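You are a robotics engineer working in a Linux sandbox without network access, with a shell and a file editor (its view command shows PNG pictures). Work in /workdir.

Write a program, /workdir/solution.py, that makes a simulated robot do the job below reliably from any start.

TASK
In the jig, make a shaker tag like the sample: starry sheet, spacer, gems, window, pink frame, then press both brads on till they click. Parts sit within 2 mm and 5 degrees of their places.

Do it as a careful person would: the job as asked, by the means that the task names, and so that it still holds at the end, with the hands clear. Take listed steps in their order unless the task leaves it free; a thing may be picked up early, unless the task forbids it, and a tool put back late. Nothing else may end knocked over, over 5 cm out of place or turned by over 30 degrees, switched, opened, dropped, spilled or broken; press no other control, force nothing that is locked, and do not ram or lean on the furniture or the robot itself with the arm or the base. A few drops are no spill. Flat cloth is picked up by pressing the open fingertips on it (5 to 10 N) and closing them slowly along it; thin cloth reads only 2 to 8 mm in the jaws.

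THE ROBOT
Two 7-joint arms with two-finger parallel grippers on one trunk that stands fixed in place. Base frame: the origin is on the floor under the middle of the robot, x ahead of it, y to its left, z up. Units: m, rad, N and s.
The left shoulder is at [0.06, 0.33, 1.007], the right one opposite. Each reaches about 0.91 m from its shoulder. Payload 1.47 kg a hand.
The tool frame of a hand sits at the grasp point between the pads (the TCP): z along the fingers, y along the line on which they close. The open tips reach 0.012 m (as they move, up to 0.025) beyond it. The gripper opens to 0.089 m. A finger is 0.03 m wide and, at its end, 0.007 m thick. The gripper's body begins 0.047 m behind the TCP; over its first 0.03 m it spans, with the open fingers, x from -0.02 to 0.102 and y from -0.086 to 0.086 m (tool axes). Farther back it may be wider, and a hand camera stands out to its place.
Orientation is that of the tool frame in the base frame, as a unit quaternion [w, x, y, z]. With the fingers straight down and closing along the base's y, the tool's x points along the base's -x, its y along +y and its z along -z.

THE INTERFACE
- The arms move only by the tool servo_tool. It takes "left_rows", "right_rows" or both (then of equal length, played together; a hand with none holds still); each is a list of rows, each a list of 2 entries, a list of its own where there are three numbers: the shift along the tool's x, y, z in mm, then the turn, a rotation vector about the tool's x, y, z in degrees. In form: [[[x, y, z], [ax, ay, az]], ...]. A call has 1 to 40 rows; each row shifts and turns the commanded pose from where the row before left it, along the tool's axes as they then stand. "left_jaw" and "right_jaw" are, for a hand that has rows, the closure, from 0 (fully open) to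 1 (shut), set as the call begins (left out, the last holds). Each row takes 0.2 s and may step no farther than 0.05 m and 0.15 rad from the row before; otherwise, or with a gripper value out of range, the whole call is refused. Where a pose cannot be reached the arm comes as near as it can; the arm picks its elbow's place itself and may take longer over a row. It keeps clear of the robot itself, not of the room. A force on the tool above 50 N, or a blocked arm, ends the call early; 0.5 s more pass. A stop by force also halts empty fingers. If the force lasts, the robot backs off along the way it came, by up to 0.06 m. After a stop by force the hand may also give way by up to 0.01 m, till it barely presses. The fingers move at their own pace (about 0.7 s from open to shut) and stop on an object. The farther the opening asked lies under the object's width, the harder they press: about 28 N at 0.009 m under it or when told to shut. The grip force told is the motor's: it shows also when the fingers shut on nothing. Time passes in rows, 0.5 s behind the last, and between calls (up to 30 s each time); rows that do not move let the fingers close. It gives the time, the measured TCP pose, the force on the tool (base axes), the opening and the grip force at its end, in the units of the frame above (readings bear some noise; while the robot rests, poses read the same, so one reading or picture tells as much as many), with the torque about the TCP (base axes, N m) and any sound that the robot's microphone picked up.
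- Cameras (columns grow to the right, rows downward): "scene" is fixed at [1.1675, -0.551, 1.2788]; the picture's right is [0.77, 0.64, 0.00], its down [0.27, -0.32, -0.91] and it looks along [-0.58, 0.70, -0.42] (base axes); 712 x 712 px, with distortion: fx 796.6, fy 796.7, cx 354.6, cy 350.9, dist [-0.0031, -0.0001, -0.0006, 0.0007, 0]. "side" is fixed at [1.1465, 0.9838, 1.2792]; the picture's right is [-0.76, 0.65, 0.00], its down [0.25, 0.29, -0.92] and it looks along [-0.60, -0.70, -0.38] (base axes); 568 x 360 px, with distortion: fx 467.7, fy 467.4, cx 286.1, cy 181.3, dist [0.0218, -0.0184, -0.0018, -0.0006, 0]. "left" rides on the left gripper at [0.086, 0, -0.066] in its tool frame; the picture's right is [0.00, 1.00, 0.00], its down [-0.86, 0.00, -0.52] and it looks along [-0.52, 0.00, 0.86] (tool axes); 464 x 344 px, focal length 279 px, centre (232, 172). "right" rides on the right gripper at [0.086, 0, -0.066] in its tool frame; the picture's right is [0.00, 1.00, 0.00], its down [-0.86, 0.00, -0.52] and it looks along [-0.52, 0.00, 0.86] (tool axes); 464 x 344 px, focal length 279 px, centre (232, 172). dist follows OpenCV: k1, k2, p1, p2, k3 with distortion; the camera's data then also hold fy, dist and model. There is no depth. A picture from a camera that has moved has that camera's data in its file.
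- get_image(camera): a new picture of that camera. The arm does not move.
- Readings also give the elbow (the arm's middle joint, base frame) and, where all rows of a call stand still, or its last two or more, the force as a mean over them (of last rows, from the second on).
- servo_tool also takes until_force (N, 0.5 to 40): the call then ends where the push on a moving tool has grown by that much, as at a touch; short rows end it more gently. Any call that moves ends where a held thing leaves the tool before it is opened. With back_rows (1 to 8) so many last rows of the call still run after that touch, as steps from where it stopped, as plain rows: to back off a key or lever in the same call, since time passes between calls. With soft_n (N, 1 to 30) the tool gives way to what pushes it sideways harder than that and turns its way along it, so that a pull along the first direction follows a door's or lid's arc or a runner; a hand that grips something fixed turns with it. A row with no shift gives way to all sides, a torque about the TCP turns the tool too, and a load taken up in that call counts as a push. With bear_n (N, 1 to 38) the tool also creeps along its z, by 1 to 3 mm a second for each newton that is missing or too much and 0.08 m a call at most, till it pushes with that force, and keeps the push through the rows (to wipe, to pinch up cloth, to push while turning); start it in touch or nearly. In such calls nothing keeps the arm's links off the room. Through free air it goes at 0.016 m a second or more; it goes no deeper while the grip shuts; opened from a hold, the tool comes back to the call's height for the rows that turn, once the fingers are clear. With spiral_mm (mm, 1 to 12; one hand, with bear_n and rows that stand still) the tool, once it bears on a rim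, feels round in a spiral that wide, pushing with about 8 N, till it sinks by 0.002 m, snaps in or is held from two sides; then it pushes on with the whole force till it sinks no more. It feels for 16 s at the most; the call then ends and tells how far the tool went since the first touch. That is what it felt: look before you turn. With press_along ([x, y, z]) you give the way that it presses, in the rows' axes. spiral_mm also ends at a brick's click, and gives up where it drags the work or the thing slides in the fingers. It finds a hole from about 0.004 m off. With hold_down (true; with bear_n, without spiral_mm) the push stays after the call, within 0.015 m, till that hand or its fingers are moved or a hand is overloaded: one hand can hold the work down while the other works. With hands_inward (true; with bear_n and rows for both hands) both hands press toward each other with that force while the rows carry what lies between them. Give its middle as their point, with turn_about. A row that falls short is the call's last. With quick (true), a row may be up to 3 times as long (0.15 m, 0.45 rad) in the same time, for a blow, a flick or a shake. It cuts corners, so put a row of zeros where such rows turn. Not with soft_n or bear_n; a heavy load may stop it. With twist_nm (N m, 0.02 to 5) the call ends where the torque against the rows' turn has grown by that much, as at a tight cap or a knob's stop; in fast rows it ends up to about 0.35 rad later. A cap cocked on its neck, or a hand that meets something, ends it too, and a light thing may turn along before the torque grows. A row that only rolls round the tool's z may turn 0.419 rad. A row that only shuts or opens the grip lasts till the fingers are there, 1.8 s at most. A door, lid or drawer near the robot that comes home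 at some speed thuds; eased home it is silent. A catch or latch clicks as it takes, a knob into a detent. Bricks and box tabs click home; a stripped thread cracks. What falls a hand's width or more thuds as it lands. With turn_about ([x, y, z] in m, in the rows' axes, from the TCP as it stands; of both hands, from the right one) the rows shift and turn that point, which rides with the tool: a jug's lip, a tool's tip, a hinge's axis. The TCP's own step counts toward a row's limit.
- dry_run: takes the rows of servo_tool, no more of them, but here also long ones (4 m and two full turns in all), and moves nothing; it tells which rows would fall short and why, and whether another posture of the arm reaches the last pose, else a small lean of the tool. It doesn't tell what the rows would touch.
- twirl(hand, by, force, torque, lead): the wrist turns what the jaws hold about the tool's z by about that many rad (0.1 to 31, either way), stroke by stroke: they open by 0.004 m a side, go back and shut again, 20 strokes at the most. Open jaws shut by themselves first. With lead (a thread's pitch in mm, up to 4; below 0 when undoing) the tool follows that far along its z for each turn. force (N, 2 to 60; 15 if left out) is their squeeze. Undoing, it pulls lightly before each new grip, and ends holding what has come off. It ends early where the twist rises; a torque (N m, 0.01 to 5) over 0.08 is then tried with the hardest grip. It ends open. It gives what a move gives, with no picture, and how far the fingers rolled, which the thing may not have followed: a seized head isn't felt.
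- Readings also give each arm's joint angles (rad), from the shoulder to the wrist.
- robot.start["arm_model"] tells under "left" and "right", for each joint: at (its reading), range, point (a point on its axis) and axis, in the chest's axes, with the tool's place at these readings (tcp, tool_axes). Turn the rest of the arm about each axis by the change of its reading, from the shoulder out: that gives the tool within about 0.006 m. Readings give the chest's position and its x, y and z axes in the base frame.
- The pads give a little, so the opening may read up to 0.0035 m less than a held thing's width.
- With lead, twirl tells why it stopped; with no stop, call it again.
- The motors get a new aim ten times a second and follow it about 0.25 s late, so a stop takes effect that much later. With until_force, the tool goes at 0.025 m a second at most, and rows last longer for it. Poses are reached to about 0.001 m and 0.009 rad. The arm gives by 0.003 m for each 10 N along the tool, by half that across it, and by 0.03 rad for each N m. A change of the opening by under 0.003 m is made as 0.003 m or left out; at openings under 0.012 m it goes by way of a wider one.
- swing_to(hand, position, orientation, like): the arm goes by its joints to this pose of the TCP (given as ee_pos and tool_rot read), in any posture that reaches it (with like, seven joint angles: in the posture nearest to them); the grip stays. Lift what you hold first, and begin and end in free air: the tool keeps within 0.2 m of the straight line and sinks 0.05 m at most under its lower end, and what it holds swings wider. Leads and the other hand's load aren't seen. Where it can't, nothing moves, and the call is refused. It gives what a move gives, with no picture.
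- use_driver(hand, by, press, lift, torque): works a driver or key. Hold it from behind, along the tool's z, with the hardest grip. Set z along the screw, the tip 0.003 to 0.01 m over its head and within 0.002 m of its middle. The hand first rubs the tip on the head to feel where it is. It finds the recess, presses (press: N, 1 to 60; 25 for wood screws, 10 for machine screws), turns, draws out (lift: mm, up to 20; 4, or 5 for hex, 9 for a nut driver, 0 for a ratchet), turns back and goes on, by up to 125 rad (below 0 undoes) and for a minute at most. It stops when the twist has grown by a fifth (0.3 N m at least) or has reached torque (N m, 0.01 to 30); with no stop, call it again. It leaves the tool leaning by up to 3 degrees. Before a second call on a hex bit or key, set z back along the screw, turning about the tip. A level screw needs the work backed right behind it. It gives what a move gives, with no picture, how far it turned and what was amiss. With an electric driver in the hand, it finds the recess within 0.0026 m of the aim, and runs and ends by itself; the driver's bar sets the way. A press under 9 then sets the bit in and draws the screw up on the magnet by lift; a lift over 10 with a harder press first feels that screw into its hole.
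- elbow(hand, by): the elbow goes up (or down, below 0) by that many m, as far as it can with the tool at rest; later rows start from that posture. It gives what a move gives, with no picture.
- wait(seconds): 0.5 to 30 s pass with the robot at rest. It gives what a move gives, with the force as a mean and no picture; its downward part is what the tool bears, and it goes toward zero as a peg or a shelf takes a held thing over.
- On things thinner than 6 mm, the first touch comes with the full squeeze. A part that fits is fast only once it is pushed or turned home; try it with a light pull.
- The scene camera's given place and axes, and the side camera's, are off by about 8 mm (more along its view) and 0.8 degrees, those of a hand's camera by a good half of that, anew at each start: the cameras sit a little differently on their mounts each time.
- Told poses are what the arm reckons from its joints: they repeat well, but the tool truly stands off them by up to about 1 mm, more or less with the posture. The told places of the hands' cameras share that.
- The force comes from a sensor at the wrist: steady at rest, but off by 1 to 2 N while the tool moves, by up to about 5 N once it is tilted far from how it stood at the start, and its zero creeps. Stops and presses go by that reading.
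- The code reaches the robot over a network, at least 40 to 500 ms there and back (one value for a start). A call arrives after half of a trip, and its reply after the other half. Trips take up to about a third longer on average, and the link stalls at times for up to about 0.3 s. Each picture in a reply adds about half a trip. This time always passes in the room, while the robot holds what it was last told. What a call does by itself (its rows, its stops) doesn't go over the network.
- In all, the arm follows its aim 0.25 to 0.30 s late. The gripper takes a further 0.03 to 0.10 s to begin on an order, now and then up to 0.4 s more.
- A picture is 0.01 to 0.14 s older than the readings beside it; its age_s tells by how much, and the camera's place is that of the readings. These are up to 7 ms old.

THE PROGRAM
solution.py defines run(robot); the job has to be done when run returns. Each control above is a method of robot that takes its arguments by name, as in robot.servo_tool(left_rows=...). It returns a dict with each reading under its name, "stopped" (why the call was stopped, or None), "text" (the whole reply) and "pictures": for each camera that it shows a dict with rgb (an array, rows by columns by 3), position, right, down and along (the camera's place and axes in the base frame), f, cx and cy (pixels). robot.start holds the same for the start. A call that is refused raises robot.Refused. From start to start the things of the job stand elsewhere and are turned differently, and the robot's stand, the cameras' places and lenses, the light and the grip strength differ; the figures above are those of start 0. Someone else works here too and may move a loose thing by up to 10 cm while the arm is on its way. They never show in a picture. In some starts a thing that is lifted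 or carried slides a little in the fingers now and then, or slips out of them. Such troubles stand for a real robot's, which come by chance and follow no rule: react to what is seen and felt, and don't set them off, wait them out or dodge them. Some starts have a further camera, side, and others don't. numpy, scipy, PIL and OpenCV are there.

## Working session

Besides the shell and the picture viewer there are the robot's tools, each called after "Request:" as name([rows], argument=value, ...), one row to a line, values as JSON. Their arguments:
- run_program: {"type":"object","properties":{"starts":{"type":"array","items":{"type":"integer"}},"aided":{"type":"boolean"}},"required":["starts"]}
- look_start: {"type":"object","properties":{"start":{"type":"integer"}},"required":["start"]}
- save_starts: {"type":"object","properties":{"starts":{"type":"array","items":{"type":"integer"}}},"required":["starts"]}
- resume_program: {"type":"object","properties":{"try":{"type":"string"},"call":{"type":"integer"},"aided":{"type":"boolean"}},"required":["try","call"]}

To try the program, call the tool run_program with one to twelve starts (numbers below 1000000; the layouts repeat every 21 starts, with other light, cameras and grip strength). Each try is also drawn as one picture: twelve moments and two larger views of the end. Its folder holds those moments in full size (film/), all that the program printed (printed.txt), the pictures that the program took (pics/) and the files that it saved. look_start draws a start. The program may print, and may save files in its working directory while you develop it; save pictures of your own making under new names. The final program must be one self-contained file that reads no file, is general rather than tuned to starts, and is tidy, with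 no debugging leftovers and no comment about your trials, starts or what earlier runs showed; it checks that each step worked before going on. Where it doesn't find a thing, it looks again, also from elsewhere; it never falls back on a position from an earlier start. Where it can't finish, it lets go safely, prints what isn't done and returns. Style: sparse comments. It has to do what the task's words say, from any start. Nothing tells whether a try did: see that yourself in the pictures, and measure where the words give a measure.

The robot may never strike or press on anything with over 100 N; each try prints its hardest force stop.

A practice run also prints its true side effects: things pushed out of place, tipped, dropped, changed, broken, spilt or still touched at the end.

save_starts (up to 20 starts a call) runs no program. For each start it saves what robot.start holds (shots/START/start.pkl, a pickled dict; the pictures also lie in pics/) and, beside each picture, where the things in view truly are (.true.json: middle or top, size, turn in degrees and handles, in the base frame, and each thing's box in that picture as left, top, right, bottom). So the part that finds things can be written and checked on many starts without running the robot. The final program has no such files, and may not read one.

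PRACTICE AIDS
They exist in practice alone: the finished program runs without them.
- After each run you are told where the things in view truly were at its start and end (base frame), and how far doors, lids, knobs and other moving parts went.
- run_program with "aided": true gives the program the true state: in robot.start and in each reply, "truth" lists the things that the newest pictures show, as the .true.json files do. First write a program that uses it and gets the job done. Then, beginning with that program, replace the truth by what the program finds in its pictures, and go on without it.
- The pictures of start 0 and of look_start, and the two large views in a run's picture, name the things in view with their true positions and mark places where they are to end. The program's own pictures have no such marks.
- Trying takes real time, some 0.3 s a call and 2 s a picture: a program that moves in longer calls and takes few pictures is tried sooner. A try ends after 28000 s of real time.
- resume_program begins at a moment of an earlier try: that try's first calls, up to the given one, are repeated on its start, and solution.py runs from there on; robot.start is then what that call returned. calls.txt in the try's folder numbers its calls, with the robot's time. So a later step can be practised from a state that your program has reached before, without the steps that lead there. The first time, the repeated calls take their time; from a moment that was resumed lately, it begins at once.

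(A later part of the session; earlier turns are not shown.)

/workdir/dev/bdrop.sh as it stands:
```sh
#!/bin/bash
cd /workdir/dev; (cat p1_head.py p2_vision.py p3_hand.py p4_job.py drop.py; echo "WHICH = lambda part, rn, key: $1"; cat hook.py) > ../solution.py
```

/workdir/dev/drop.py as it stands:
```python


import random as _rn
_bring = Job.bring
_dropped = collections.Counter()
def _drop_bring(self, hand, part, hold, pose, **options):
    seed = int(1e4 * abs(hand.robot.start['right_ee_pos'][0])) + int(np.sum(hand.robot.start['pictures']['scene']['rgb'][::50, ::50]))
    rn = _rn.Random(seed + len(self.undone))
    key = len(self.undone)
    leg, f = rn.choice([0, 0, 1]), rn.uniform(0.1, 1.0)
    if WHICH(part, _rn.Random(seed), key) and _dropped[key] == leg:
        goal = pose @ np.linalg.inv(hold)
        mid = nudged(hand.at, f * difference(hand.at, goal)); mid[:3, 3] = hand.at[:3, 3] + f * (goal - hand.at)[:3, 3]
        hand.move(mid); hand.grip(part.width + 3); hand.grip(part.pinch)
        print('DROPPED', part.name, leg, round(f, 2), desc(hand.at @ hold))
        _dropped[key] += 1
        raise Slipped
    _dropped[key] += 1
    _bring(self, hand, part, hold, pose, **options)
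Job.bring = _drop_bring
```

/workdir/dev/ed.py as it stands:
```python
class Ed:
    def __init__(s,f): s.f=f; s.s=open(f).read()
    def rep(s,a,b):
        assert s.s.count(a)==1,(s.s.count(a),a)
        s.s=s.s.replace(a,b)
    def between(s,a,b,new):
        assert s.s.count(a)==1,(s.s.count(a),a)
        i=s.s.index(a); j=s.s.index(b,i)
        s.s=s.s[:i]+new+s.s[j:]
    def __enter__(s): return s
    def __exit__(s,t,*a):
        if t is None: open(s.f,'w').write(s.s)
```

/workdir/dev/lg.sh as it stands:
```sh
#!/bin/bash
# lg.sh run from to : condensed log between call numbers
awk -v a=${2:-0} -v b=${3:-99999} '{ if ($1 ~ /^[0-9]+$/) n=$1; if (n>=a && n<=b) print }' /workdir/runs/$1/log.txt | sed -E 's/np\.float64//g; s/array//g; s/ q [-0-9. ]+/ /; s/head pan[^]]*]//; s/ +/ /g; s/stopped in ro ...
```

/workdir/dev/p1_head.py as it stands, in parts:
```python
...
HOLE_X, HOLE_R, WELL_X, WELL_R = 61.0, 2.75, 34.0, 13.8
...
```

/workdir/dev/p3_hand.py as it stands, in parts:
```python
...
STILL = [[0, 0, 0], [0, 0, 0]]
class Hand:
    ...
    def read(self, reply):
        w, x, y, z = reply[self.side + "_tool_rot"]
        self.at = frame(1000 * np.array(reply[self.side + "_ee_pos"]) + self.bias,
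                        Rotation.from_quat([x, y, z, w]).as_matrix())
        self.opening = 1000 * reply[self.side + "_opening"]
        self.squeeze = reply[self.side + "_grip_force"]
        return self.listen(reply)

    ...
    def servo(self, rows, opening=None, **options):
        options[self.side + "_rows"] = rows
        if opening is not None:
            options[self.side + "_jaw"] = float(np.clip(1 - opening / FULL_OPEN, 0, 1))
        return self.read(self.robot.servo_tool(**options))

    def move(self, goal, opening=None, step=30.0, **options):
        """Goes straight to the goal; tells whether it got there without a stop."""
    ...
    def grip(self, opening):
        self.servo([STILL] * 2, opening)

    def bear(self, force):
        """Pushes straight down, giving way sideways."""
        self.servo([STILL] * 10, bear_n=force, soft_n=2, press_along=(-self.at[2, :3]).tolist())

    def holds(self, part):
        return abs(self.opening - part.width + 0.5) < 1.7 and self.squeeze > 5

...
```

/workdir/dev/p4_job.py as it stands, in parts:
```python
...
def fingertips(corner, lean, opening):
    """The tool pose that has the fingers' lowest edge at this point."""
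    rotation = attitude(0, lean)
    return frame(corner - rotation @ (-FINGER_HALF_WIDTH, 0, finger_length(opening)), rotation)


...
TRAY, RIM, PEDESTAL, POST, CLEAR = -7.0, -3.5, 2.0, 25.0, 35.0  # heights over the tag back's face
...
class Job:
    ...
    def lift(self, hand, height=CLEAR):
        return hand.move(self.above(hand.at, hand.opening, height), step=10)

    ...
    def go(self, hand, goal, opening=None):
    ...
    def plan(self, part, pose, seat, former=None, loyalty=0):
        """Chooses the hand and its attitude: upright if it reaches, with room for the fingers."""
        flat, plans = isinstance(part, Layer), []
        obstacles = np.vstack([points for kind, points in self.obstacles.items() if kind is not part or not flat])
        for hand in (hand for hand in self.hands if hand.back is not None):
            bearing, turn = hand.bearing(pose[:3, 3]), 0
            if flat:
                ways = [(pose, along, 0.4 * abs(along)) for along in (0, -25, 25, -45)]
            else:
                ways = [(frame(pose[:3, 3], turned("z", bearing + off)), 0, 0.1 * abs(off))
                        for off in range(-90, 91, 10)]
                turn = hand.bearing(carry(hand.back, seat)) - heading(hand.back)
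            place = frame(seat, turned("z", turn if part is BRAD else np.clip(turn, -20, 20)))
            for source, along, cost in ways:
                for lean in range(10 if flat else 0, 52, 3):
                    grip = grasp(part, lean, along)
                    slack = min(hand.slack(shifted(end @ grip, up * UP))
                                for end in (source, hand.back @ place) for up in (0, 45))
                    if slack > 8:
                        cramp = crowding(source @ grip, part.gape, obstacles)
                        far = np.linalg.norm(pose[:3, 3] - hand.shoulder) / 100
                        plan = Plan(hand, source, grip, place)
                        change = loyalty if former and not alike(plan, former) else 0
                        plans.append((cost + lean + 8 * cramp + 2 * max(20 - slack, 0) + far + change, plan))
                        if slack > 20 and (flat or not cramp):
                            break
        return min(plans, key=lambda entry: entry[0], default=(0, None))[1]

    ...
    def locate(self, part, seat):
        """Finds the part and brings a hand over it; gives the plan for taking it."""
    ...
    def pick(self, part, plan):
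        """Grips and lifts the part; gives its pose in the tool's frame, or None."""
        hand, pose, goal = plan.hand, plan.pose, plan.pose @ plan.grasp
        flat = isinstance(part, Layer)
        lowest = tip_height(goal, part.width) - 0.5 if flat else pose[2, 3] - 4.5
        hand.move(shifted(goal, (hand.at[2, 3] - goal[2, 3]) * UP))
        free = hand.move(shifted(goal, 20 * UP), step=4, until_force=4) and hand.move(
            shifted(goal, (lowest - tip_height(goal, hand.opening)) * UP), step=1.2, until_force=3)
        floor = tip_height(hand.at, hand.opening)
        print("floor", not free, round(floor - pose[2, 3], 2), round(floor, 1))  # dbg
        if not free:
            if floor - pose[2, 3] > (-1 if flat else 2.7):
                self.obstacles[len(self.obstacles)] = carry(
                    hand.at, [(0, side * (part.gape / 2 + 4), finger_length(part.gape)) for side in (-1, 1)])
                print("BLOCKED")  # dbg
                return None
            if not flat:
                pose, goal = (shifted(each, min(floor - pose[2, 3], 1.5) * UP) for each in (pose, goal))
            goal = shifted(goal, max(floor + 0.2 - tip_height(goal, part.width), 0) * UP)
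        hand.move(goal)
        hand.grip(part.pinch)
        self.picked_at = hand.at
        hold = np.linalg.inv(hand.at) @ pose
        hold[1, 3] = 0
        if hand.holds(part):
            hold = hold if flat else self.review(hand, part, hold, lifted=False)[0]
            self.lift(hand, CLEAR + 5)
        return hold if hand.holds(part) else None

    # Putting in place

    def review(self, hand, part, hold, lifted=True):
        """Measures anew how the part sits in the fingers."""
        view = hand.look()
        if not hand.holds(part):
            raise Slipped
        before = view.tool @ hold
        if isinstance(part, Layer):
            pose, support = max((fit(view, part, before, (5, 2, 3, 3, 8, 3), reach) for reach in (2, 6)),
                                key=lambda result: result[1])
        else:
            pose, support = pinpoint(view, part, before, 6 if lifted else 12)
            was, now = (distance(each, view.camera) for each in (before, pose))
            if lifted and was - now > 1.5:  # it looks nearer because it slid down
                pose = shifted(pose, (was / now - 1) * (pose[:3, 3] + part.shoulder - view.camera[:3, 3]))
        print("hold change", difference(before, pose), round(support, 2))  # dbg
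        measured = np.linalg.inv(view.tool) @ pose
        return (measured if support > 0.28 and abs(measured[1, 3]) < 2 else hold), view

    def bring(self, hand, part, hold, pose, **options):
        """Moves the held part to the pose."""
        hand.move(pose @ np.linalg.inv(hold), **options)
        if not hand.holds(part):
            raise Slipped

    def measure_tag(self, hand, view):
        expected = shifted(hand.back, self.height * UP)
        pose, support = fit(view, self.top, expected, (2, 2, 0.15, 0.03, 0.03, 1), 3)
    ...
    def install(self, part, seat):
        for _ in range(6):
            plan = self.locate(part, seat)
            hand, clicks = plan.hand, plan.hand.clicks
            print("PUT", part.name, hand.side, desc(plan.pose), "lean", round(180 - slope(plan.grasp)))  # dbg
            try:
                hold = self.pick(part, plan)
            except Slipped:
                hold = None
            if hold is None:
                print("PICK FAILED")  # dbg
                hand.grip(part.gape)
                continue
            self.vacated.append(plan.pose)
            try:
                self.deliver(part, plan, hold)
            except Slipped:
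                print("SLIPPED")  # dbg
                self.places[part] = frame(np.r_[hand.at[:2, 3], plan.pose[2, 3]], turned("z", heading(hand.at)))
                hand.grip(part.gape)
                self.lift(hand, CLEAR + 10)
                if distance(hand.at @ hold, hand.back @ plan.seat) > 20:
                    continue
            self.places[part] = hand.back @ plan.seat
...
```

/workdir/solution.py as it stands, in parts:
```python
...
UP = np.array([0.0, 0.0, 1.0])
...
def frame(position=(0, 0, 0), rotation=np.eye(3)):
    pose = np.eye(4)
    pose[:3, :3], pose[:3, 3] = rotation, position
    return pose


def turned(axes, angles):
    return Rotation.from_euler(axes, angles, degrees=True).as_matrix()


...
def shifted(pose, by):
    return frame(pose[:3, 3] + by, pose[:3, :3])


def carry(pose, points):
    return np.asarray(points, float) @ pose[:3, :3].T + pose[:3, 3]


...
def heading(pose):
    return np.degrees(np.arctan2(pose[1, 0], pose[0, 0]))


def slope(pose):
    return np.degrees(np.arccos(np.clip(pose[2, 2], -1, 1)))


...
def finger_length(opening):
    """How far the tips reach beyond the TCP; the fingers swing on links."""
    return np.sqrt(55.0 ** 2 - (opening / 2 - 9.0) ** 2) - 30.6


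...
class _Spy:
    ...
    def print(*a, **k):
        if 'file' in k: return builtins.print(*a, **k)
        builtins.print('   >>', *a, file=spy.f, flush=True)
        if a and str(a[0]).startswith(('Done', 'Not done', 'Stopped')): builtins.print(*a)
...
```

View /workdir/view/a.png

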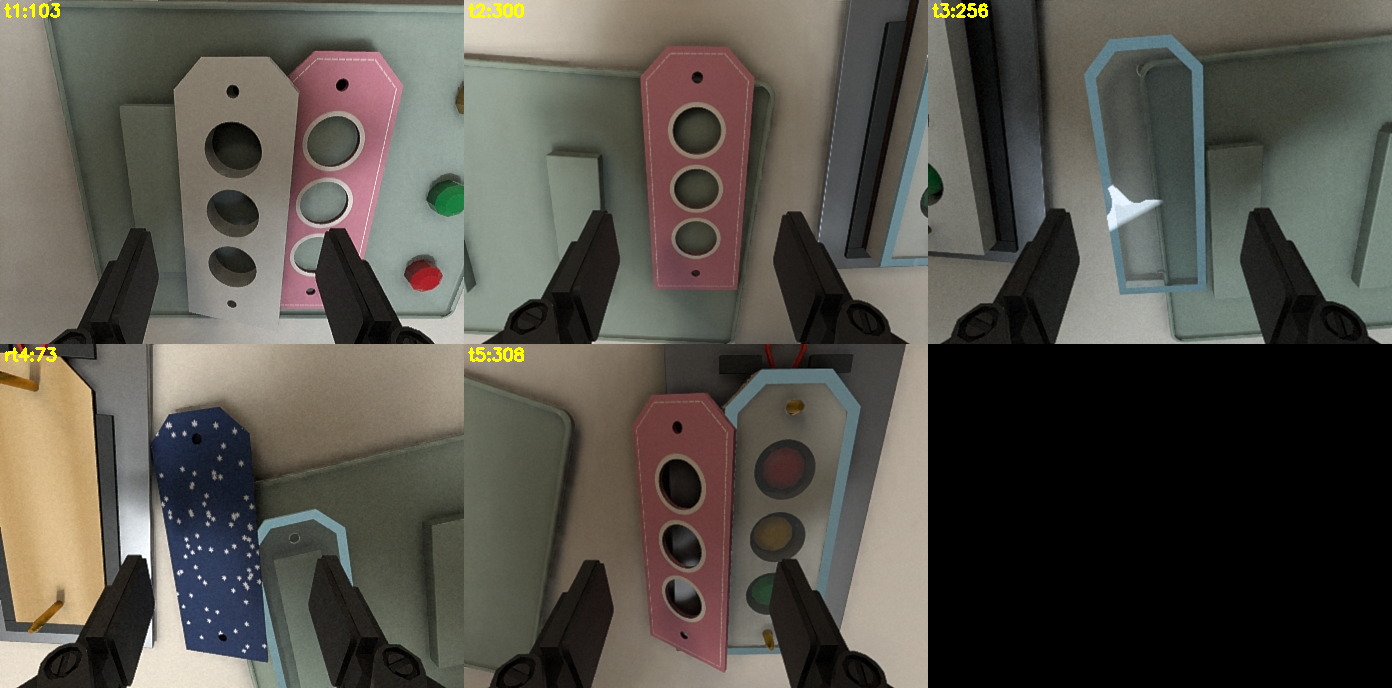

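```bash
cd /workdir/dev; W=130 ./lg.sh 025_start2 298 316 | grep -v "wait\|IMG"; grep -h "PUT" ../runs/025_start[345]/log.txt | tail -22 | grep -v "gem" | cut -c1-100; grep -h "torque" -r ../start0/*.txt 2>/dev/null | head -2
```

```text
298 servo l t394 701.5 300.2 826.9 F [-0.1, -0.2, 0.5] o69.9 g0 {'jaw': 0.21}
 >> spot pink frame 1.0 [708.72 300.93 767.24 -0.27 -1.28 -2.91]
 >> PUT pink frame left [708.72 300.93 767.24 -0.27 -1.28 -2.91] lean 10
301 servo l t396 704.5 300.9 827.0 F [-0.3, 0.0, 0.1] o69.9 g0 
302 servo l t398 703.9 299.9 803.5 F [-0.1, -0.2, 0.3] o69.9 g0 {'until_force': 4}
303 servo l t403 704.0 299.3 783.4 F [-0.4, -0.5, 0.8] o69.9 g0 {'until_force': 3} row 20 : FORCE
 >> floor True -4.39 762.9
304 servo l t403 704.3 300.8 786.9 F [-0.4, -0.3, 0.2] o69.9 g0 
305 servo l t409 704.3 300.6 787.1 F [0.1, -1.0, 0.6] o59.2 g26 {'jaw': 0.47}
 >> PICK FAILED
306 servo l t410 704.4 300.5 787.1 F [-0.6, -0.3, -0.1] o69.9 g0 {'jaw': 0.21}
 >> spot pink frame 0.0 None
 >> spot pink frame 0.66 [683.48 371.77 774.51 0.07 0.5 -6.32]
307 servo l t412 704.5 300.8 826.4 F [-0.4, -0.5, 0.0] o69.9 g0 
308 servo l t413 704.0 300.2 826.6 F [-0.1, -0.3, -0.2] o69.9 g0 {'jaw': 0.21}
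 >> spot pink frame 1.0 [708.17 302.21 767.11 -0.03 -1.56 -6.04]
 >> PUT pink frame left [708.17 302.21 767.11 -0.03 -1.56 -6.04] lean 10
311 servo l t416 703.9 301.8 826.4 F [-0.5, -0.1, -0.1] o69.9 g0 
312 servo l t417 704.2 301.9 803.3 F [-0.4, -0.1, 0.2] o69.9 g0 {'until_force': 4}
313 servo l t422 704.1 301.3 783.2 F [0.0, -0.1, 0.7] o69.9 g0 {'until_force': 3} row 20 : FORCE
 >> floor True -4.55 762.6
314 servo l t423 703.1 302.5 786.2 F [-0.1, -0.4, 0.0] o69.9 g0 
315 servo l t429 703.2 302.3 786.7 F [0.2, -1.0, 1.2] o58.8 g26 {'jaw': 0.47}
 >> PICK FAILED
316 servo l t430 703.2 302.4 786.6 F [-0.3, -0.4, 0.1] o70.3 g0 {'jaw': 0.21}
 >> spot pink frame 0.0 None
 >> spot pink frame 0.66 [683.48 371.77 774.51 0.07 0.5 -6.32]
   >> PUT window right [658.77 -44.61 768.24  -0.3    0.01   9.42] lean 10
   >> PUT window left [656.81 -45.8  767.81   0.21  -0.08   9.39] lean 10
   >> PUT window right [658.56 -44.75 768.02   0.03  -0.1    9.43] lean 10
   >> PUT window left [656.84 -45.87 767.86   0.09  -0.19   9.33] lean 10
   >> PUT starry sheet right [ 649.49 -170.27  775.19    0.29    0.     16.66] lean 13
   >> PUT starry sheet left [671.61 -18.76 769.61 -16.13  -0.59   9.61] lean 10
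   >> PUT starry sheet right [672.09 -19.93 770.41 -17.89   0.07   9.15] lean 10
   >> PUT starry sheet right [671.93 -19.22 770.63 -18.37   0.09   9.2 ] lean 10
   >> PUT starry sheet left [671.18 -18.58 770.13 -18.3    0.04   9.38] lean 10
   >> PUT starry sheet left [671.48 -18.25 770.08 -18.68   0.02   9.3 ] lean 10
   >> PUT starry sheet right [ 717.67 -108.25  773.94   -0.3    -0.63   16.02] lean 34
   >> PUT spacer left [721.5  483.1  784.17  -0.02  -0.15 -18.75] lean 10
   >> PUT window left [693.14 -21.85 774.2   -0.27  -0.02  16.16] lean 10
   >> PUT pink frame left [692.56 398.09 775.11  -0.22  -0.04 -18.71] lean 10
   >> PUT pink frame left [681.82 217.06 776.69 -31.75  -0.03   0.23] lean 10
   >> PUT pink frame left [681.84 217.25 776.83 -31.7   -0.18   0.26] lean 10
   >> PUT pink frame left [681.49 217.26 776.71 -32.21  -0.04   0.26] lean 10
   >> PUT pink frame left [681.77 217.25 776.86 -31.98  -0.15   0.26] lean 10
   >> PUT pink frame left [681.55 217.33 776.77 -32.09   0.01   0.2 ] lean 10
```

```bash
cd /workdir/dev
python - <<'E'
from ed import Ed
with Ed('p4_job.py') as e:
    e.rep('for along in (0, -25, 25, -45)]','for along in (0, -22, 22, -44, 44)]')
    e.rep('''                self.obstacles[len(self.obstacles)] = carry(
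                    hand.at, [(0, side * (part.gape / 2 + 4), finger_length(part.gape)) for side in (-1, 1)])
                print("BLOCKED")  # dbg
                return None
''','''                print("BLOCKED")  # dbg
                return self.avoid(hand.at, part)
''')
    e.rep('''        if hand.holds(part):
            hold = hold if flat else self.review(hand, part, hold, lifted=False)[0]
            self.lift(hand, CLEAR + 5)
        return hold if hand.holds(part) else None
''','''        if not hand.holds(part):
            return self.avoid(hand.at, part)
        hold = hold if flat else self.review(hand, part, hold, lifted=False)[0]
        self.lift(hand, CLEAR + 5)
        return hold if hand.holds(part) else None

    def avoid(self, tool, part):
        """Remembers where the fingers were when a grip failed."""
        self.obstacles[len(self.obstacles)] = carry(
            tool, [(0, side * (part.gape / 2 + 4), finger_length(part.gape)) for side in (-1, 1)])

    def shove(self, plan, side):
        """Drags a layer sideways, downhill if it leans, to make room for the fingers."""
        hand, pose = plan.hand, plan.pose
        side = -np.sign(pose[2, 1]) if abs(pose[2, 1]) > 0.1 else side
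        spot = frame(carry(pose, (0, 20 * side, 0)), turned("z", heading(pose)))
        tool = spot @ fingertips(np.zeros(3), max(180 - slope(plan.grasp), 20), 0)
        print("SHOVE", side)  # dbg
        self.go(hand, shifted(tool, 25 * UP), 0)
        if not hand.move(shifted(tool, -12 * UP), step=1.2, until_force=3):
            hand.bear(4, play=8, sideways=-22 * side)
        self.lift(hand)
''')
    e.rep('''        for _ in range(6):
            plan = self.locate(part, seat)''','''        for attempt in range(11):
            plan = self.locate(part, seat)''')
    e.rep('''                hand.grip(part.gape)
                continue
''','''                hand.grip(part.gape)
                if isinstance(part, Layer) and attempt % 2:
                    self.shove(plan, attempt % 4 - 2)
                continue
''')
with Ed('p3_hand.py') as e:
    e.rep('''    def bear(self, force):
        """Pushes straight down, giving way sideways."""
        self.servo([STILL] * 10, bear_n=force, soft_n=2, press_along=(-self.at[2, :3]).tolist())
''','''    def bear(self, force, play=2, sideways=0):
        """Pushes straight down, giving way to side forces above play."""
        self.servo([[[0, float(sideways) / 10, 0], [0, 0, 0]]] * 10,
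                   bear_n=force, soft_n=play, press_along=(-self.at[2, :3]).tolist())
''')
E
./bdrop.sh "isinstance(part, Layer) and key == rn.choice([9, 8, 4, 3])"; python -m py_compile ../solution.py; rm -rf ../__pycache__
```

```text
(no output)
```

Request:
run_program(starts=[2,3,4,5])

```text
start 2: the program ran to its end; ended at 623 s after 449 calls; force stops 0; side effects: none; picture: runs/026_start2/film.png
truly, at the start (base frame, m): starry sheet middle [0.718, -0.06, 0.773], turned -80.0 degrees; thick spacer middle [0.693, 0.461, 0.778], turned -97.0 degrees; clear window middle [0.702, 0.028, 0.773], turned -80.0 degrees; front frame middle [0.683, 0.371, 0.773], turned -97.0 degrees; red gem middle [0.62, 0.305, 0.768], turned -97.0 degrees; gold gem middle [0.729, 0.292, 0.768], turned -97.0 degrees; green gem middle [0.674, 0.299, 0.768], turned -97.0 degrees; brass brad middle [0.702, -0.138, 0.769], turned -80.0 degrees; brass brad middle [0.761, -0.127, 0.769], turned -80.0 degrees
truly, at the end (base frame, m): starry sheet middle [0.739, 0.17, 0.771], turned -90.0 degrees; thick spacer middle [0.739, 0.17, 0.778], turned -90.0 degrees; clear window middle [0.739, 0.17, 0.785], turned -90.0 degrees; front frame middle [0.739, 0.17, 0.787], turned -90.0 degrees; red gem middle [0.773, 0.17, 0.777], turned -111.0 degrees; gold gem middle [0.739, 0.169, 0.777], turned -110.0 degrees; green gem middle [0.705, 0.17, 0.777], turned -111.0 degrees; brass brad middle [0.678, 0.17, 0.795], turned -58.0 degrees; brass brad middle [0.8, 0.17, 0.795], turned -61.0 degrees; gem tray middle [0.688, 0.39, 0.765], turned -96.0 degrees
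truly, parts that move: cover of the winter card turns from 0 (shut) to 170 (open) degrees: -0 at the start, -0 to -0 on the way, -0 at the end; press cover plate turns from 0 (shut) to 108 (open) degrees: 0 at the start, 0 to 0 on the way, 0 at the end; press bed slides from 0 (shut) to 250 (open) mm: 0 at the start, 0 to 0 on the way, 0 at the end
Done: the tag is assembled and both brads clicked.

start 3: the program ran to its end; ended at 598 s after 401 calls; force stops 0; side effects: none; picture: runs/026_start3/film.png
truly, at the start (base frame, m): starry sheet middle [0.653, -0.184, 0.773], turned -79.0 degrees; thick spacer middle [0.618, 0.376, 0.778], turned -73.0 degrees; clear window middle [0.636, -0.096, 0.773], turned -79.0 degrees; front frame middle [0.644, 0.29, 0.773], turned -73.0 degrees; red gem middle [0.613, 0.204, 0.768], turned -73.0 degrees; gold gem middle [0.718, 0.236, 0.768], turned -73.0 degrees; green gem middle [0.666, 0.22, 0.768], turned -73.0 degrees; brass brad middle [0.638, -0.261, 0.769], turned -79.0 degrees; brass brad middle [0.697, -0.25, 0.769], turned -79.0 degrees; gem tray middle [0.64, 0.304, 0.765], turned -73.0 degrees; brad tray middle [0.65, -0.169, 0.765], turned -79.0 degrees; tag back middle [0.701, 0.07, 0.78], turned -90.0 degrees
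truly, at the end (base frame, m): starry sheet middle [0.691, 0.071, 0.771], turned -90.0 degrees; thick spacer middle [0.691, 0.071, 0.778], turned -90.0 degrees; clear window middle [0.656, -0.042, 0.766], turned -79.0 degrees; front frame middle [0.645, 0.29, 0.773], turned -73.0 degrees; red gem middle [0.725, 0.07, 0.777], turned -83.0 degrees; gold gem middle [0.691, 0.071, 0.777], turned -83.0 degrees; green gem middle [0.657, 0.07, 0.777], turned -83.0 degrees; brass brad middle [0.638, -0.261, 0.769], turned -79.0 degrees; brass brad middle [0.697, -0.25, 0.769], turned -79.0 degrees; gem tray middle [0.64, 0.304, 0.765], turned -73.0 degrees; paper sheet middle [0.881, 0.605, 0.761], its own corners [[0.86, 0.732, 0.759], [0.757, 0.638, 0.759], [0.902, 0.478, 0.762], [1.005, 0.572, 0.762]], 100% lying open; paper sheet middle [0.884, 0.61, 0.761], its own corners [[0.86, 0.736, 0.759], [0.759, 0.64, 0.759], [0.907, 0.483, 0.762], [1.009, 0.579, 0.762]], 100% lying open; brad tray middle [0.65, -0.169, 0.765], turned -79.0 degrees
truly, parts that move: cover of the winter card turns from 0 (shut) to 170 (open) degrees: -0 at the start, -0 to -0 on the way, -0 at the end; press cover plate turns from 0 (shut) to 108 (open) degrees: 0 at the start, 0 to 0 on the way, 0 at the end; press bed slides from 0 (shut) to 250 (open) mm: 0 at the start, 0 to 0 on the way, 0 at the end
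Stopped: the window could not be put in its place.
Not done: window, pink frame, brad, brad.

start 4: the program ran to its end; ended at 351 s after 202 calls; force stops 0; side effects: none; picture: runs/026_start4/film.png
truly, at the start (base frame, m): starry sheet middle [0.648, -0.171, 0.773], turned -73.0 degrees; thick spacer middle [0.7, 0.39, 0.778], turned -92.0 degrees; clear window middle [0.622, -0.085, 0.773], turned -73.0 degrees; front frame middle [0.697, 0.3, 0.773], turned -92.0 degrees; red gem middle [0.64, 0.229, 0.768], turned -92.0 degrees; gold gem middle [0.75, 0.225, 0.768], turned -92.0 degrees; green gem middle [0.695, 0.227, 0.768], turned -92.0 degrees; brass brad middle [0.64, -0.249, 0.769], turned -73.0 degrees; brass brad middle [0.697, -0.232, 0.769], turned -73.0 degrees; brad tray middle [0.643, -0.156, 0.765], turned -73.0 degrees; tag back middle [0.701, 0.07, 0.78], turned -90.0 degrees; tag jig middle [0.695, 0.07, 0.764], turned -90.0 degrees
truly, at the end (base frame, m): starry sheet middle [0.67, -0.022, 0.768], turned -80.0 degrees; thick spacer middle [0.7, 0.39, 0.778], turned -92.0 degrees; clear window middle [0.621, -0.087, 0.773], turned -76.0 degrees; front frame middle [0.697, 0.3, 0.773], turned -92.0 degrees; red gem middle [0.64, 0.229, 0.768], turned -92.0 degrees; gold gem middle [0.75, 0.225, 0.768], turned -92.0 degrees; green gem middle [0.695, 0.227, 0.768], turned -92.0 degrees; brass brad middle [0.64, -0.249, 0.769], turned -73.0 degrees; brass brad middle [0.697, -0.232, 0.769], turned -73.0 degrees; gem tray middle [0.698, 0.315, 0.765], turned -92.0 degrees; paper sheet middle [0.881, 0.605, 0.761], its own corners [[0.86, 0.732, 0.759], [0.757, 0.638, 0.759], [0.902, 0.478, 0.762], [1.005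, 0.572, 0.762]], 100% lying open; paper sheet middle [0.884, 0.61, 0.761], its own corners [[0.86, 0.736, 0.759], [0.759, 0.64, 0.759], [0.907, 0.483, 0.762], [1.009, 0.579, 0.762]], 100% lying open; brad tray middle [0.643, -0.156, 0.765], turned -73.0 degrees
truly, parts that move: cover of the winter card turns from 0 (shut) to 170 (open) degrees: -0 at the start, -0 to -0 on the way, -0 at the end; press cover plate turns from 0 (shut) to 108 (open) degrees: 0 at the start, 0 to 0 on the way, 0 at the end; press bed slides from 0 (shut) to 250 (open) mm: 0 at the start, 0 to 0 on the way, 0 at the end
Stopped: the starry sheet could not be put in its place.
Not done: starry sheet, spacer, red gem, gold gem, green gem, window, pink frame, brad, brad.

start 5: the program ran to its end; ended at 622 s after 379 calls; force stops 0; side effects: none; picture: runs/026_start5/film.png
truly, at the start (base frame, m): starry sheet middle [0.718, -0.107, 0.773], turned -74.0 degrees; thick spacer middle [0.722, 0.485, 0.778], turned -109.0 degrees; clear window middle [0.693, -0.02, 0.773], turned -74.0 degrees; front frame middle [0.693, 0.399, 0.773], turned -109.0 degrees; red gem middle [0.617, 0.348, 0.768], turned -109.0 degrees; gold gem middle [0.721, 0.313, 0.768], turned -109.0 degrees; green gem middle [0.669, 0.33, 0.768], turned -109.0 degrees; brass brad middle [0.71, -0.185, 0.769], turned -74.0 degrees; brass brad middle [0.767, -0.169, 0.769], turned -74.0 degrees; tag back middle [0.701, 0.17, 0.78], turned -90.0 degrees; tag jig middle [0.695, 0.17, 0.764], turned -90.0 degrees; gem tray middle [0.697, 0.414, 0.765], turned -109.0 degrees
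truly, at the end (base frame, m): starry sheet middle [0.69, 0.17, 0.771], turned -89.0 degrees; thick spacer middle [0.69, 0.17, 0.778], turned -89.0 degrees; clear window middle [0.69, 0.169, 0.785], turned -90.0 degrees; front frame middle [0.682, 0.218, 0.775], turned -90.0 degrees; red gem middle [0.724, 0.17, 0.777], turned -125.0 degrees; gold gem middle [0.69, 0.17, 0.777], turned -120.0 degrees; green gem middle [0.656, 0.169, 0.777], turned -127.0 degrees; brass brad middle [0.71, -0.185, 0.769], turned -74.0 degrees; brass brad middle [0.767, -0.169, 0.769], turned -74.0 degrees; gem tray middle [0.698, 0.414, 0.765], turned -109.0 degrees; tag back middle [0.701, 0.17, 0.78], turned -90.0 degrees; tag jig middle [0.695, 0.17, 0.764], turned -90.0 degrees
truly, parts that move: press cover plate turns from 0 (shut) to 108 (open) degrees: 0 at the start, 0 to 0 on the way, 0 at the end; press bed slides from 0 (shut) to 250 (open) mm: 0 at the start, 0 to 0 on the way, 0 at the end; cover of the winter card turns from 0 (shut) to 170 (open) degrees: -0 at the start, -0 to -0 on the way, -0 at the end
Stopped: the pink frame could not be put in its place.
Not done: pink frame, brad, brad.
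```

```bash
cd /workdir/dev; for s in 2 3 4 5; do echo "== $s"; grep -A400 DROPPED ../runs/026_start$s/log.txt | grep "PUT\|floor\|SHOVE\|FAILED" | head -19 | sed -E 's/ +/ /g; s/>> //; s/PICK FAILED/X/' | tr '\n' ' ' | sed 's/PUT/\n/g' | cut -c1-130; echo; done; grep -A5 SHOVE ../runs/026_start5/log.txt | head -14 | sed -E 's/ q [-0-9. ]+/ /' | cut -c1-250
```

```text
== 2
 
 pink frame left [709.51 300.75 766.98 -0.21 -1.34 -2.63] lean 10  floor True -4.38 762.6  X  SHOVE -1  
 pink frame left [710.91 295.24 767.09 -0.03 -1.33 -5.98] lean 10  floor True -4.56 762.5  X  
 pink frame left [710.32 296.53 767.11 0.29 -1.47 -5.99] lean 10  floor True -5.07 762.0  X  SHOVE 1  
 pink frame left [713.18 314.19 767.26 -0.48 -1.34 -5.92] lean 10  floor True -4.35 762.9  
 brad left [ 761.64 -125.19 762.16 0. 0. -32.97] lean 36  floor True -0.14 762.0  
 brad right [ 703.33 -137.21 763.98 0. 0. 16.69] lean 24  floor True 0.02 764.0 

== 3
 
 window left [655.27 -42.04 767.49 -13.07 -0.18 11.31] lean 10  floor True 1.27 768.8  X  SHOVE 1.0  
 window right [656.99 -40.7 767.34 -13.01 -0.03 11.23] lean 10  floor True 1.03 768.4  X  
 window left [655.39 -41.67 767.35 -13.24 -0.18 11.19] lean 10  floor True 1.59 768.9  X  SHOVE 1.0  
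 window right [657.5 -40.19 767.45 -12.97 0.07 11.21] lean 10  floor True 1.12 768.6  X  
 window left [655.95 -41.64 767.05 -10.76 -0.09 11.17] lean 10  floor True -0.23 766.8  X  SHOVE 1.0  
 window left [655.39 -41.4 767.23 -13.22 -0.22 11.12] lean 10 

== 4
 
 starry sheet left [671.8 -19.62 769.77 -15.56 -0.52 10.22] lean 10  floor True 6.96 776.7  X  SHOVE 1.0  
 starry sheet left [671.93 -19.24 769.8 -15.83 -0.54 10.13] lean 10  floor True 4.97 774.8  X  
 starry sheet right [672.58 -20.25 770.49 -17.72 0.1 9.84] lean 13  floor True 1.38 771.9  X  SHOVE 1.0  
 starry sheet right [672.47 -20.19 770.35 -17.61 -0.27 10.01] lean 10  floor True 2.01 772.4  X  
 starry sheet right [672.48 -20.45 770.64 -17.72 -0.19 9.99] lean 10  floor True 2.41 773.1  X  SHOVE 1.0  
 starry sheet left [671.71 -19.09 770.02 -17.5 -0.12 10.14] lean 10 

== 5
 
 pink frame left [682.3 214.31 777.55 -34.53 0.03 0.6 ] lean 10  floor True 5.06 782.6  X  SHOVE 1.0  
 pink frame left [682.13 215.09 777.23 -33.62 -0.13 0.62] lean 10  floor True 4.98 782.2  X  
 pink frame left [682.06 215.16 777.29 -33.78 -0.13 0.66] lean 10  floor True 5.24 782.5  X  SHOVE 1.0  
 pink frame left [682.09 214.81 776.97 -33.2 -0.1 0.64] lean 10  floor True 4.24 781.2  X  
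 pink frame left [682.21 214.71 777.3 -33.54 0.1 0.54] lean 10  floor True 4.59 781.9  X  SHOVE 1.0  
 pink frame left [682.05 216.13 777.02 -32.73 -0.11 0.62] lean 10 

   >> SHOVE 1.0
286 servo l t434 678.2 225.6 821.8 F [-0.1, 0.8, 0.6] o70.0 g0 
287 servo l t436 688.7 232.1 828.3 F [-0.2, 0.9, 0.7] o0.0 g15 {'jaw': 1.0}
288 servo l t442 688.9 231.3 797.1 F [-0.1, 1.4, 1.9] o0.0 g16 {'until_force': 3} stopped in row 29 (left hand): FORCE
289 servo l t445 689.0 253.0 786.9 F [0.2, -0.1, 2.5] o0.0 g15 {'bear_n': 4, 'soft_n': 8, 'press_along': [-0.3425997925091402, -0.001739085241163148, 0.9394798336075225]}
290 servo l t447 688.4 254.6 832.3 F [-0.1, 0.9, 0.7] o0.0 g15 
--
   >> SHOVE 1.0
306 servo l t472 656.9 224.9 821.9 F [-0.3, 1.0, 0.7] o70.0 g0 
307 servo l t474 688.5 233.2 828.7 F [-0.2, 1.1, 1.1] o0.0 g21 {'jaw': 1.0}
308 servo l t481 688.5 233.5 796.2 F [-0.2, 1.6, 1.6] o0.0 g20 {'until_force': 3} stopped in row 30 (left hand): FORCE
309 servo l t484 687.6 255.1 788.0 F [-0.3, 1.2, 1.1] o0.0 g21 {'bear_n': 4, 'soft_n': 8, 'press_along': [-0.34448004491854023, 0.003107132117055958, 0.9387884982161466]}
310 servo l t486 687.8 254.5 833.8 F [-0.2, 1.3, 0.8] o0.0 g20 
--
```

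```bash
cd /workdir/dev
python - <<'E'
from ed import Ed
with Ed('p4_job.py') as e:
    e.rep('''        spot = frame(carry(pose, (0, 20 * side, 0)), turned("z", heading(pose)))
''','''        spot = frame(carry(pose, (-WELL_X / 2, 8 * side, 0)), turned("z", heading(pose)))
''')
    e.rep('''            hand.bear(4, play=8, sideways=-22 * side)
''','''            hand.bear(6, play=10)
            for _ in range(3):
                hand.bear(6, play=10, sideways=-6 * side)
''')
E
./bdrop.sh "isinstance(part, Layer) and key == rn.choice([9, 8, 4, 3])"
```

```text
(no output)
```

Request:
run_program(starts=[3,4,5])

```text
start 3: the program ran to its end; ended at 600 s after 383 calls; force stops 0; side effects: none; picture: runs/027_start3/film.png
truly, at the start (base frame, m): starry sheet middle [0.653, -0.184, 0.773], turned -79.0 degrees; thick spacer middle [0.618, 0.376, 0.778], turned -73.0 degrees; clear window middle [0.636, -0.096, 0.773], turned -79.0 degrees; front frame middle [0.644, 0.29, 0.773], turned -73.0 degrees; red gem middle [0.613, 0.204, 0.768], turned -73.0 degrees; gold gem middle [0.718, 0.236, 0.768], turned -73.0 degrees; green gem middle [0.666, 0.22, 0.768], turned -73.0 degrees; brass brad middle [0.638, -0.261, 0.769], turned -79.0 degrees; brass brad middle [0.697, -0.25, 0.769], turned -79.0 degrees; gem tray middle [0.64, 0.304, 0.765], turned -73.0 degrees; brad tray middle [0.65, -0.169, 0.765], turned -79.0 degrees; tag back middle [0.701, 0.07, 0.78], turned -90.0 degrees
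truly, at the end (base frame, m): starry sheet middle [0.691, 0.071, 0.771], turned -90.0 degrees; thick spacer middle [0.691, 0.071, 0.778], turned -90.0 degrees; clear window middle [0.649, -0.026, 0.764], turned -79.0 degrees; front frame middle [0.644, 0.29, 0.773], turned -73.0 degrees; red gem middle [0.725, 0.071, 0.777], turned -84.0 degrees; gold gem middle [0.691, 0.071, 0.777], turned -83.0 degrees; green gem middle [0.656, 0.07, 0.777], turned -82.0 degrees; brass brad middle [0.638, -0.261, 0.769], turned -79.0 degrees; brass brad middle [0.697, -0.25, 0.769], turned -79.0 degrees; gem tray middle [0.64, 0.304, 0.765], turned -73.0 degrees; paper sheet middle [0.881, 0.605, 0.761], its own corners [[0.86, 0.732, 0.759], [0.757, 0.638, 0.759], [0.902, 0.478, 0.762], [1.005, 0.572, 0.762]], 100% lying open; paper sheet middle [0.884, 0.61, 0.761], its own corners [[0.86, 0.736, 0.759], [0.759, 0.64, 0.759], [0.907, 0.483, 0.762], [1.009, 0.579, 0.762]], 100% lying open; brad tray middle [0.651, -0.169, 0.765], turned -79.0 degrees
truly, parts that move: cover of the winter card turns from 0 (shut) to 170 (open) degrees: -0 at the start, -0 to -0 on the way, -0 at the end; press cover plate turns from 0 (shut) to 108 (open) degrees: 0 at the start, 0 to 0 on the way, 0 at the end; press bed slides from 0 (shut) to 250 (open) mm: 0 at the start, 0 to 0 on the way, 0 at the end
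Stopped: the window could not be put in its place.
Not done: window, pink frame, brad, brad.

start 4: the program ran to its end; ended at 400 s after 229 calls; force stops 0; side effects: none; picture: runs/027_start4/film.png
truly, at the start (base frame, m): starry sheet middle [0.648, -0.171, 0.773], turned -73.0 degrees; thick spacer middle [0.7, 0.39, 0.778], turned -92.0 degrees; clear window middle [0.622, -0.085, 0.773], turned -73.0 degrees; front frame middle [0.697, 0.3, 0.773], turned -92.0 degrees; red gem middle [0.64, 0.229, 0.768], turned -92.0 degrees; gold gem middle [0.75, 0.225, 0.768], turned -92.0 degrees; green gem middle [0.695, 0.227, 0.768], turned -92.0 degrees; brass brad middle [0.64, -0.249, 0.769], turned -73.0 degrees; brass brad middle [0.697, -0.232, 0.769], turned -73.0 degrees; brad tray middle [0.643, -0.156, 0.765], turned -73.0 degrees; tag back middle [0.701, 0.07, 0.78], turned -90.0 degrees; tag jig middle [0.695, 0.07, 0.764], turned -90.0 degrees
truly, at the end (base frame, m): starry sheet middle [0.671, -0.018, 0.768], turned -84.0 degrees; thick spacer middle [0.7, 0.39, 0.778], turned -92.0 degrees; clear window middle [0.621, -0.087, 0.773], turned -76.0 degrees; front frame middle [0.697, 0.3, 0.773], turned -92.0 degrees; red gem middle [0.64, 0.229, 0.768], turned -92.0 degrees; gold gem middle [0.75, 0.225, 0.768], turned -92.0 degrees; green gem middle [0.695, 0.227, 0.768], turned -92.0 degrees; brass brad middle [0.64, -0.25, 0.769], turned -73.0 degrees; brass brad middle [0.697, -0.233, 0.769], turned -73.0 degrees; gem tray middle [0.698, 0.315, 0.765], turned -92.0 degrees; paper sheet middle [0.881, 0.605, 0.761], its own corners [[0.86, 0.732, 0.759], [0.757, 0.638, 0.759], [0.902, 0.478, 0.762], [1.005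, 0.572, 0.762]], 100% lying open; paper sheet middle [0.884, 0.61, 0.761], its own corners [[0.86, 0.736, 0.759], [0.759, 0.64, 0.759], [0.907, 0.483, 0.762], [1.009, 0.579, 0.762]], 100% lying open; brad tray middle [0.643, -0.157, 0.765], turned -73.0 degrees
truly, parts that move: cover of the winter card turns from 0 (shut) to 170 (open) degrees: -0 at the start, -0 to -0 on the way, -0 at the end; press cover plate turns from 0 (shut) to 108 (open) degrees: 0 at the start, 0 to 0 on the way, 0 at the end; press bed slides from 0 (shut) to 250 (open) mm: 0 at the start, 0 to 0 on the way, 0 at the end
Stopped: the starry sheet could not be put in its place.
Not done: starry sheet, spacer, red gem, gold gem, green gem, window, pink frame, brad, brad.

start 5: the program ran to its end; ended at 640 s after 391 calls; force stops 0; side effects: none; picture: runs/027_start5/film.png
truly, at the start (base frame, m): starry sheet middle [0.718, -0.107, 0.773], turned -74.0 degrees; thick spacer middle [0.722, 0.485, 0.778], turned -109.0 degrees; clear window middle [0.693, -0.02, 0.773], turned -74.0 degrees; front frame middle [0.693, 0.399, 0.773], turned -109.0 degrees; red gem middle [0.617, 0.348, 0.768], turned -109.0 degrees; gold gem middle [0.721, 0.313, 0.768], turned -109.0 degrees; green gem middle [0.669, 0.33, 0.768], turned -109.0 degrees; brass brad middle [0.71, -0.185, 0.769], turned -74.0 degrees; brass brad middle [0.767, -0.169, 0.769], turned -74.0 degrees; tag back middle [0.701, 0.17, 0.78], turned -90.0 degrees; tag jig middle [0.695, 0.17, 0.764], turned -90.0 degrees; gem tray middle [0.697, 0.414, 0.765], turned -109.0 degrees
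truly, at the end (base frame, m): starry sheet middle [0.689, 0.169, 0.771], turned -90.0 degrees; thick spacer middle [0.69, 0.169, 0.778], turned -90.0 degrees; clear window middle [0.69, 0.168, 0.785], turned -90.0 degrees; front frame middle [0.681, 0.218, 0.775], turned -90.0 degrees; red gem middle [0.723, 0.169, 0.777], turned -125.0 degrees; gold gem middle [0.69, 0.168, 0.777], turned -121.0 degrees; green gem middle [0.656, 0.168, 0.777], turned -124.0 degrees; brass brad middle [0.71, -0.185, 0.769], turned -74.0 degrees; brass brad middle [0.767, -0.169, 0.769], turned -74.0 degrees; gem tray middle [0.698, 0.414, 0.765], turned -109.0 degrees; tag back middle [0.701, 0.169, 0.78], turned -90.0 degrees; tag jig middle [0.695, 0.17, 0.764], turned -90.0 degrees
truly, parts that move: press cover plate turns from 0 (shut) to 108 (open) degrees: 0 at the start, 0 to 0 on the way, 0 at the end; press bed slides from 0 (shut) to 250 (open) mm: 0 at the start, 0 to 0 on the way, 0 at the end; cover of the winter card turns from 0 (shut) to 170 (open) degrees: -0 at the start, -0 to -0 on the way, -0 at the end
Stopped: the pink frame could not be put in its place.
Not done: pink frame, brad, brad.
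```

```bash
cd /workdir/dev; for s in 3 4 5; do echo "== $s"; grep -A400 DROPPED ../runs/027_start$s/log.txt | grep "PUT\|floor\|SHOVE" | head -30 | sed -E 's/ +/ /g; s/>> //; s/floor //; s/ lean.*//' | tr '\n' ' ' | sed -E 's/PUT [a-z ]*(left|right)/\n/g' | cut -c1-100 | awk 'NR%2==0'; echo; done; grep -A8 SHOVE ../runs/027_start5/log.txt | head -9 | sed -E 's/ q [-0-9. ]+/ /' | cut -c1-80
```

```text
== 3
 [649.79 -33.59 765.87 -8.76 -0.01 12.32]  True -0.47 765.4  SHOVE 1.0  
 [649.15 -31.67 765.58 -9.4 -0.03 11.06]  True 0.45 766.0  SHOVE 1.0  
 [648.96 -30.4 765.17 -9.05 -0.16 11.08]  True 5.21 770.4  SHOVE 1.0  
 [650.15 -28.54 765.5 -9.26 -0.16 11.21]  True 0.47 766.0  SHOVE 1.0  
 [648.34 -27.2 765.02 -8.58 -0.03 10.89]  True 0.69 765.7  SHOVE 1.0  

== 4
 [672.41 -19.73 770.46 -17.97 -0.22 9.28]  True 1.84 772.3  SHOVE 1.0  
 [672.69 -19.01 770.8 -16.8 0.71 8.53]  True 5.08 775.9  SHOVE 1.0  
 [672.21 -18.4 770.03 -16.43 -0.33 8.1 ]  True 2.62 772.7  SHOVE 1.0  
 [672.05 -16.75 769.65 -17.07 0.14 7.59]  True 8.11 777.8  SHOVE 1.0  
 [672.57 -17.45 769.85 -16.97 -0.06 7.18]  True 4.65 774.5  SHOVE 1.0  

== 5
 [680.72 218.27 776.15 -30.39 -0.11 0.14]  True 4.21 780.4  SHOVE 1.0  
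 [680.73 218.2 775.98 -30.39 -0.09 0.14]  True 4.25 780.2  SHOVE 1.0  
 [680.65 217.81 776.07 -30.13 -0.08 0.23]  True 4.1 780.2  SHOVE 1.0  
 [680.79 217.89 775.95 -30.65 -0.08 0.15]  True 3.94 779.9  SHOVE 1.0  
 [680.29 217.53 775.9 -31.02 0.03 0.12]  True 4.03 779.9  SHOVE 1.0  

   >> SHOVE 1.0
282 servo l t415 677.1 229.0 822.3 F [-0.3, 0.8, 0.4] o70.0 g0 
283 servo l t417 669.4 225.8 827.3 F [-0.3, 0.8, 0.6] o0.0 g16 {'jaw': 1.0}
284 servo l t423 670.0 226.6 801.6 F [0.0, 1.6, 1.8] o0.0 g16 {'until_force': 3}
285 servo l t425 670.0 226.1 800.8 F [-2.2, 2.2, 6.0] o0.0 g15 {'bear_n': 6, 'so
286 servo l t428 670.4 231.4 798.9 F [0.2, 0.9, 3.4] o0.0 g15 {'bear_n': 6, 'sof
287 servo l t431 670.6 238.3 794.9 F [0.0, 0.7, 3.3] o0.0 g16 {'bear_n': 6, 'sof
288 servo l t434 670.4 243.3 791.6 F [-0.6, 0.8, 4.6] o0.0 g15 {'bear_n': 6, 'so
289 servo l t436 669.2 243.8 829.5 F [-0.2, 0.9, 0.6] o0.0 g16 
```

```bash
cd /workdir/dev
python - <<'E'
from ed import Ed
with Ed('p4_job.py') as e:
    e.between('    def shove(','    # Putting in place','''    def shove(self, plan, side):
        """Drags a layer sideways with the shut fingertips, to make room for the fingers."""
        hand, pose = plan.hand, plan.pose
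        spot = frame(carry(pose, (0, 20 * side, 0)), turned("z", heading(pose)))
        tool = spot @ fingertips(np.zeros(3), max(180 - slope(plan.grasp), 20), 0)
        print("SHOVE", side)  # dbg
        self.go(hand, shifted(tool, 25 * UP), 0)
        if not hand.move(shifted(tool, -12 * UP), step=1.2, until_force=3):
            hand.bear(4, play=8, sideways=-22 * side)
        self.lift(hand)

''')
s=open('drop.py').read().replace("rn.choice([0, 0, 1]), rn.uniform(0.1, 1.0)","rn.choice(LEGS), rn.uniform(0.1, 1.0)").replace("_dropped = ","LEGS = [2, 2, 3]\n_dropped = ")
open('drop.py','w').write(s)
E
./bdrop.sh "True"
```

```text
(no output)
```

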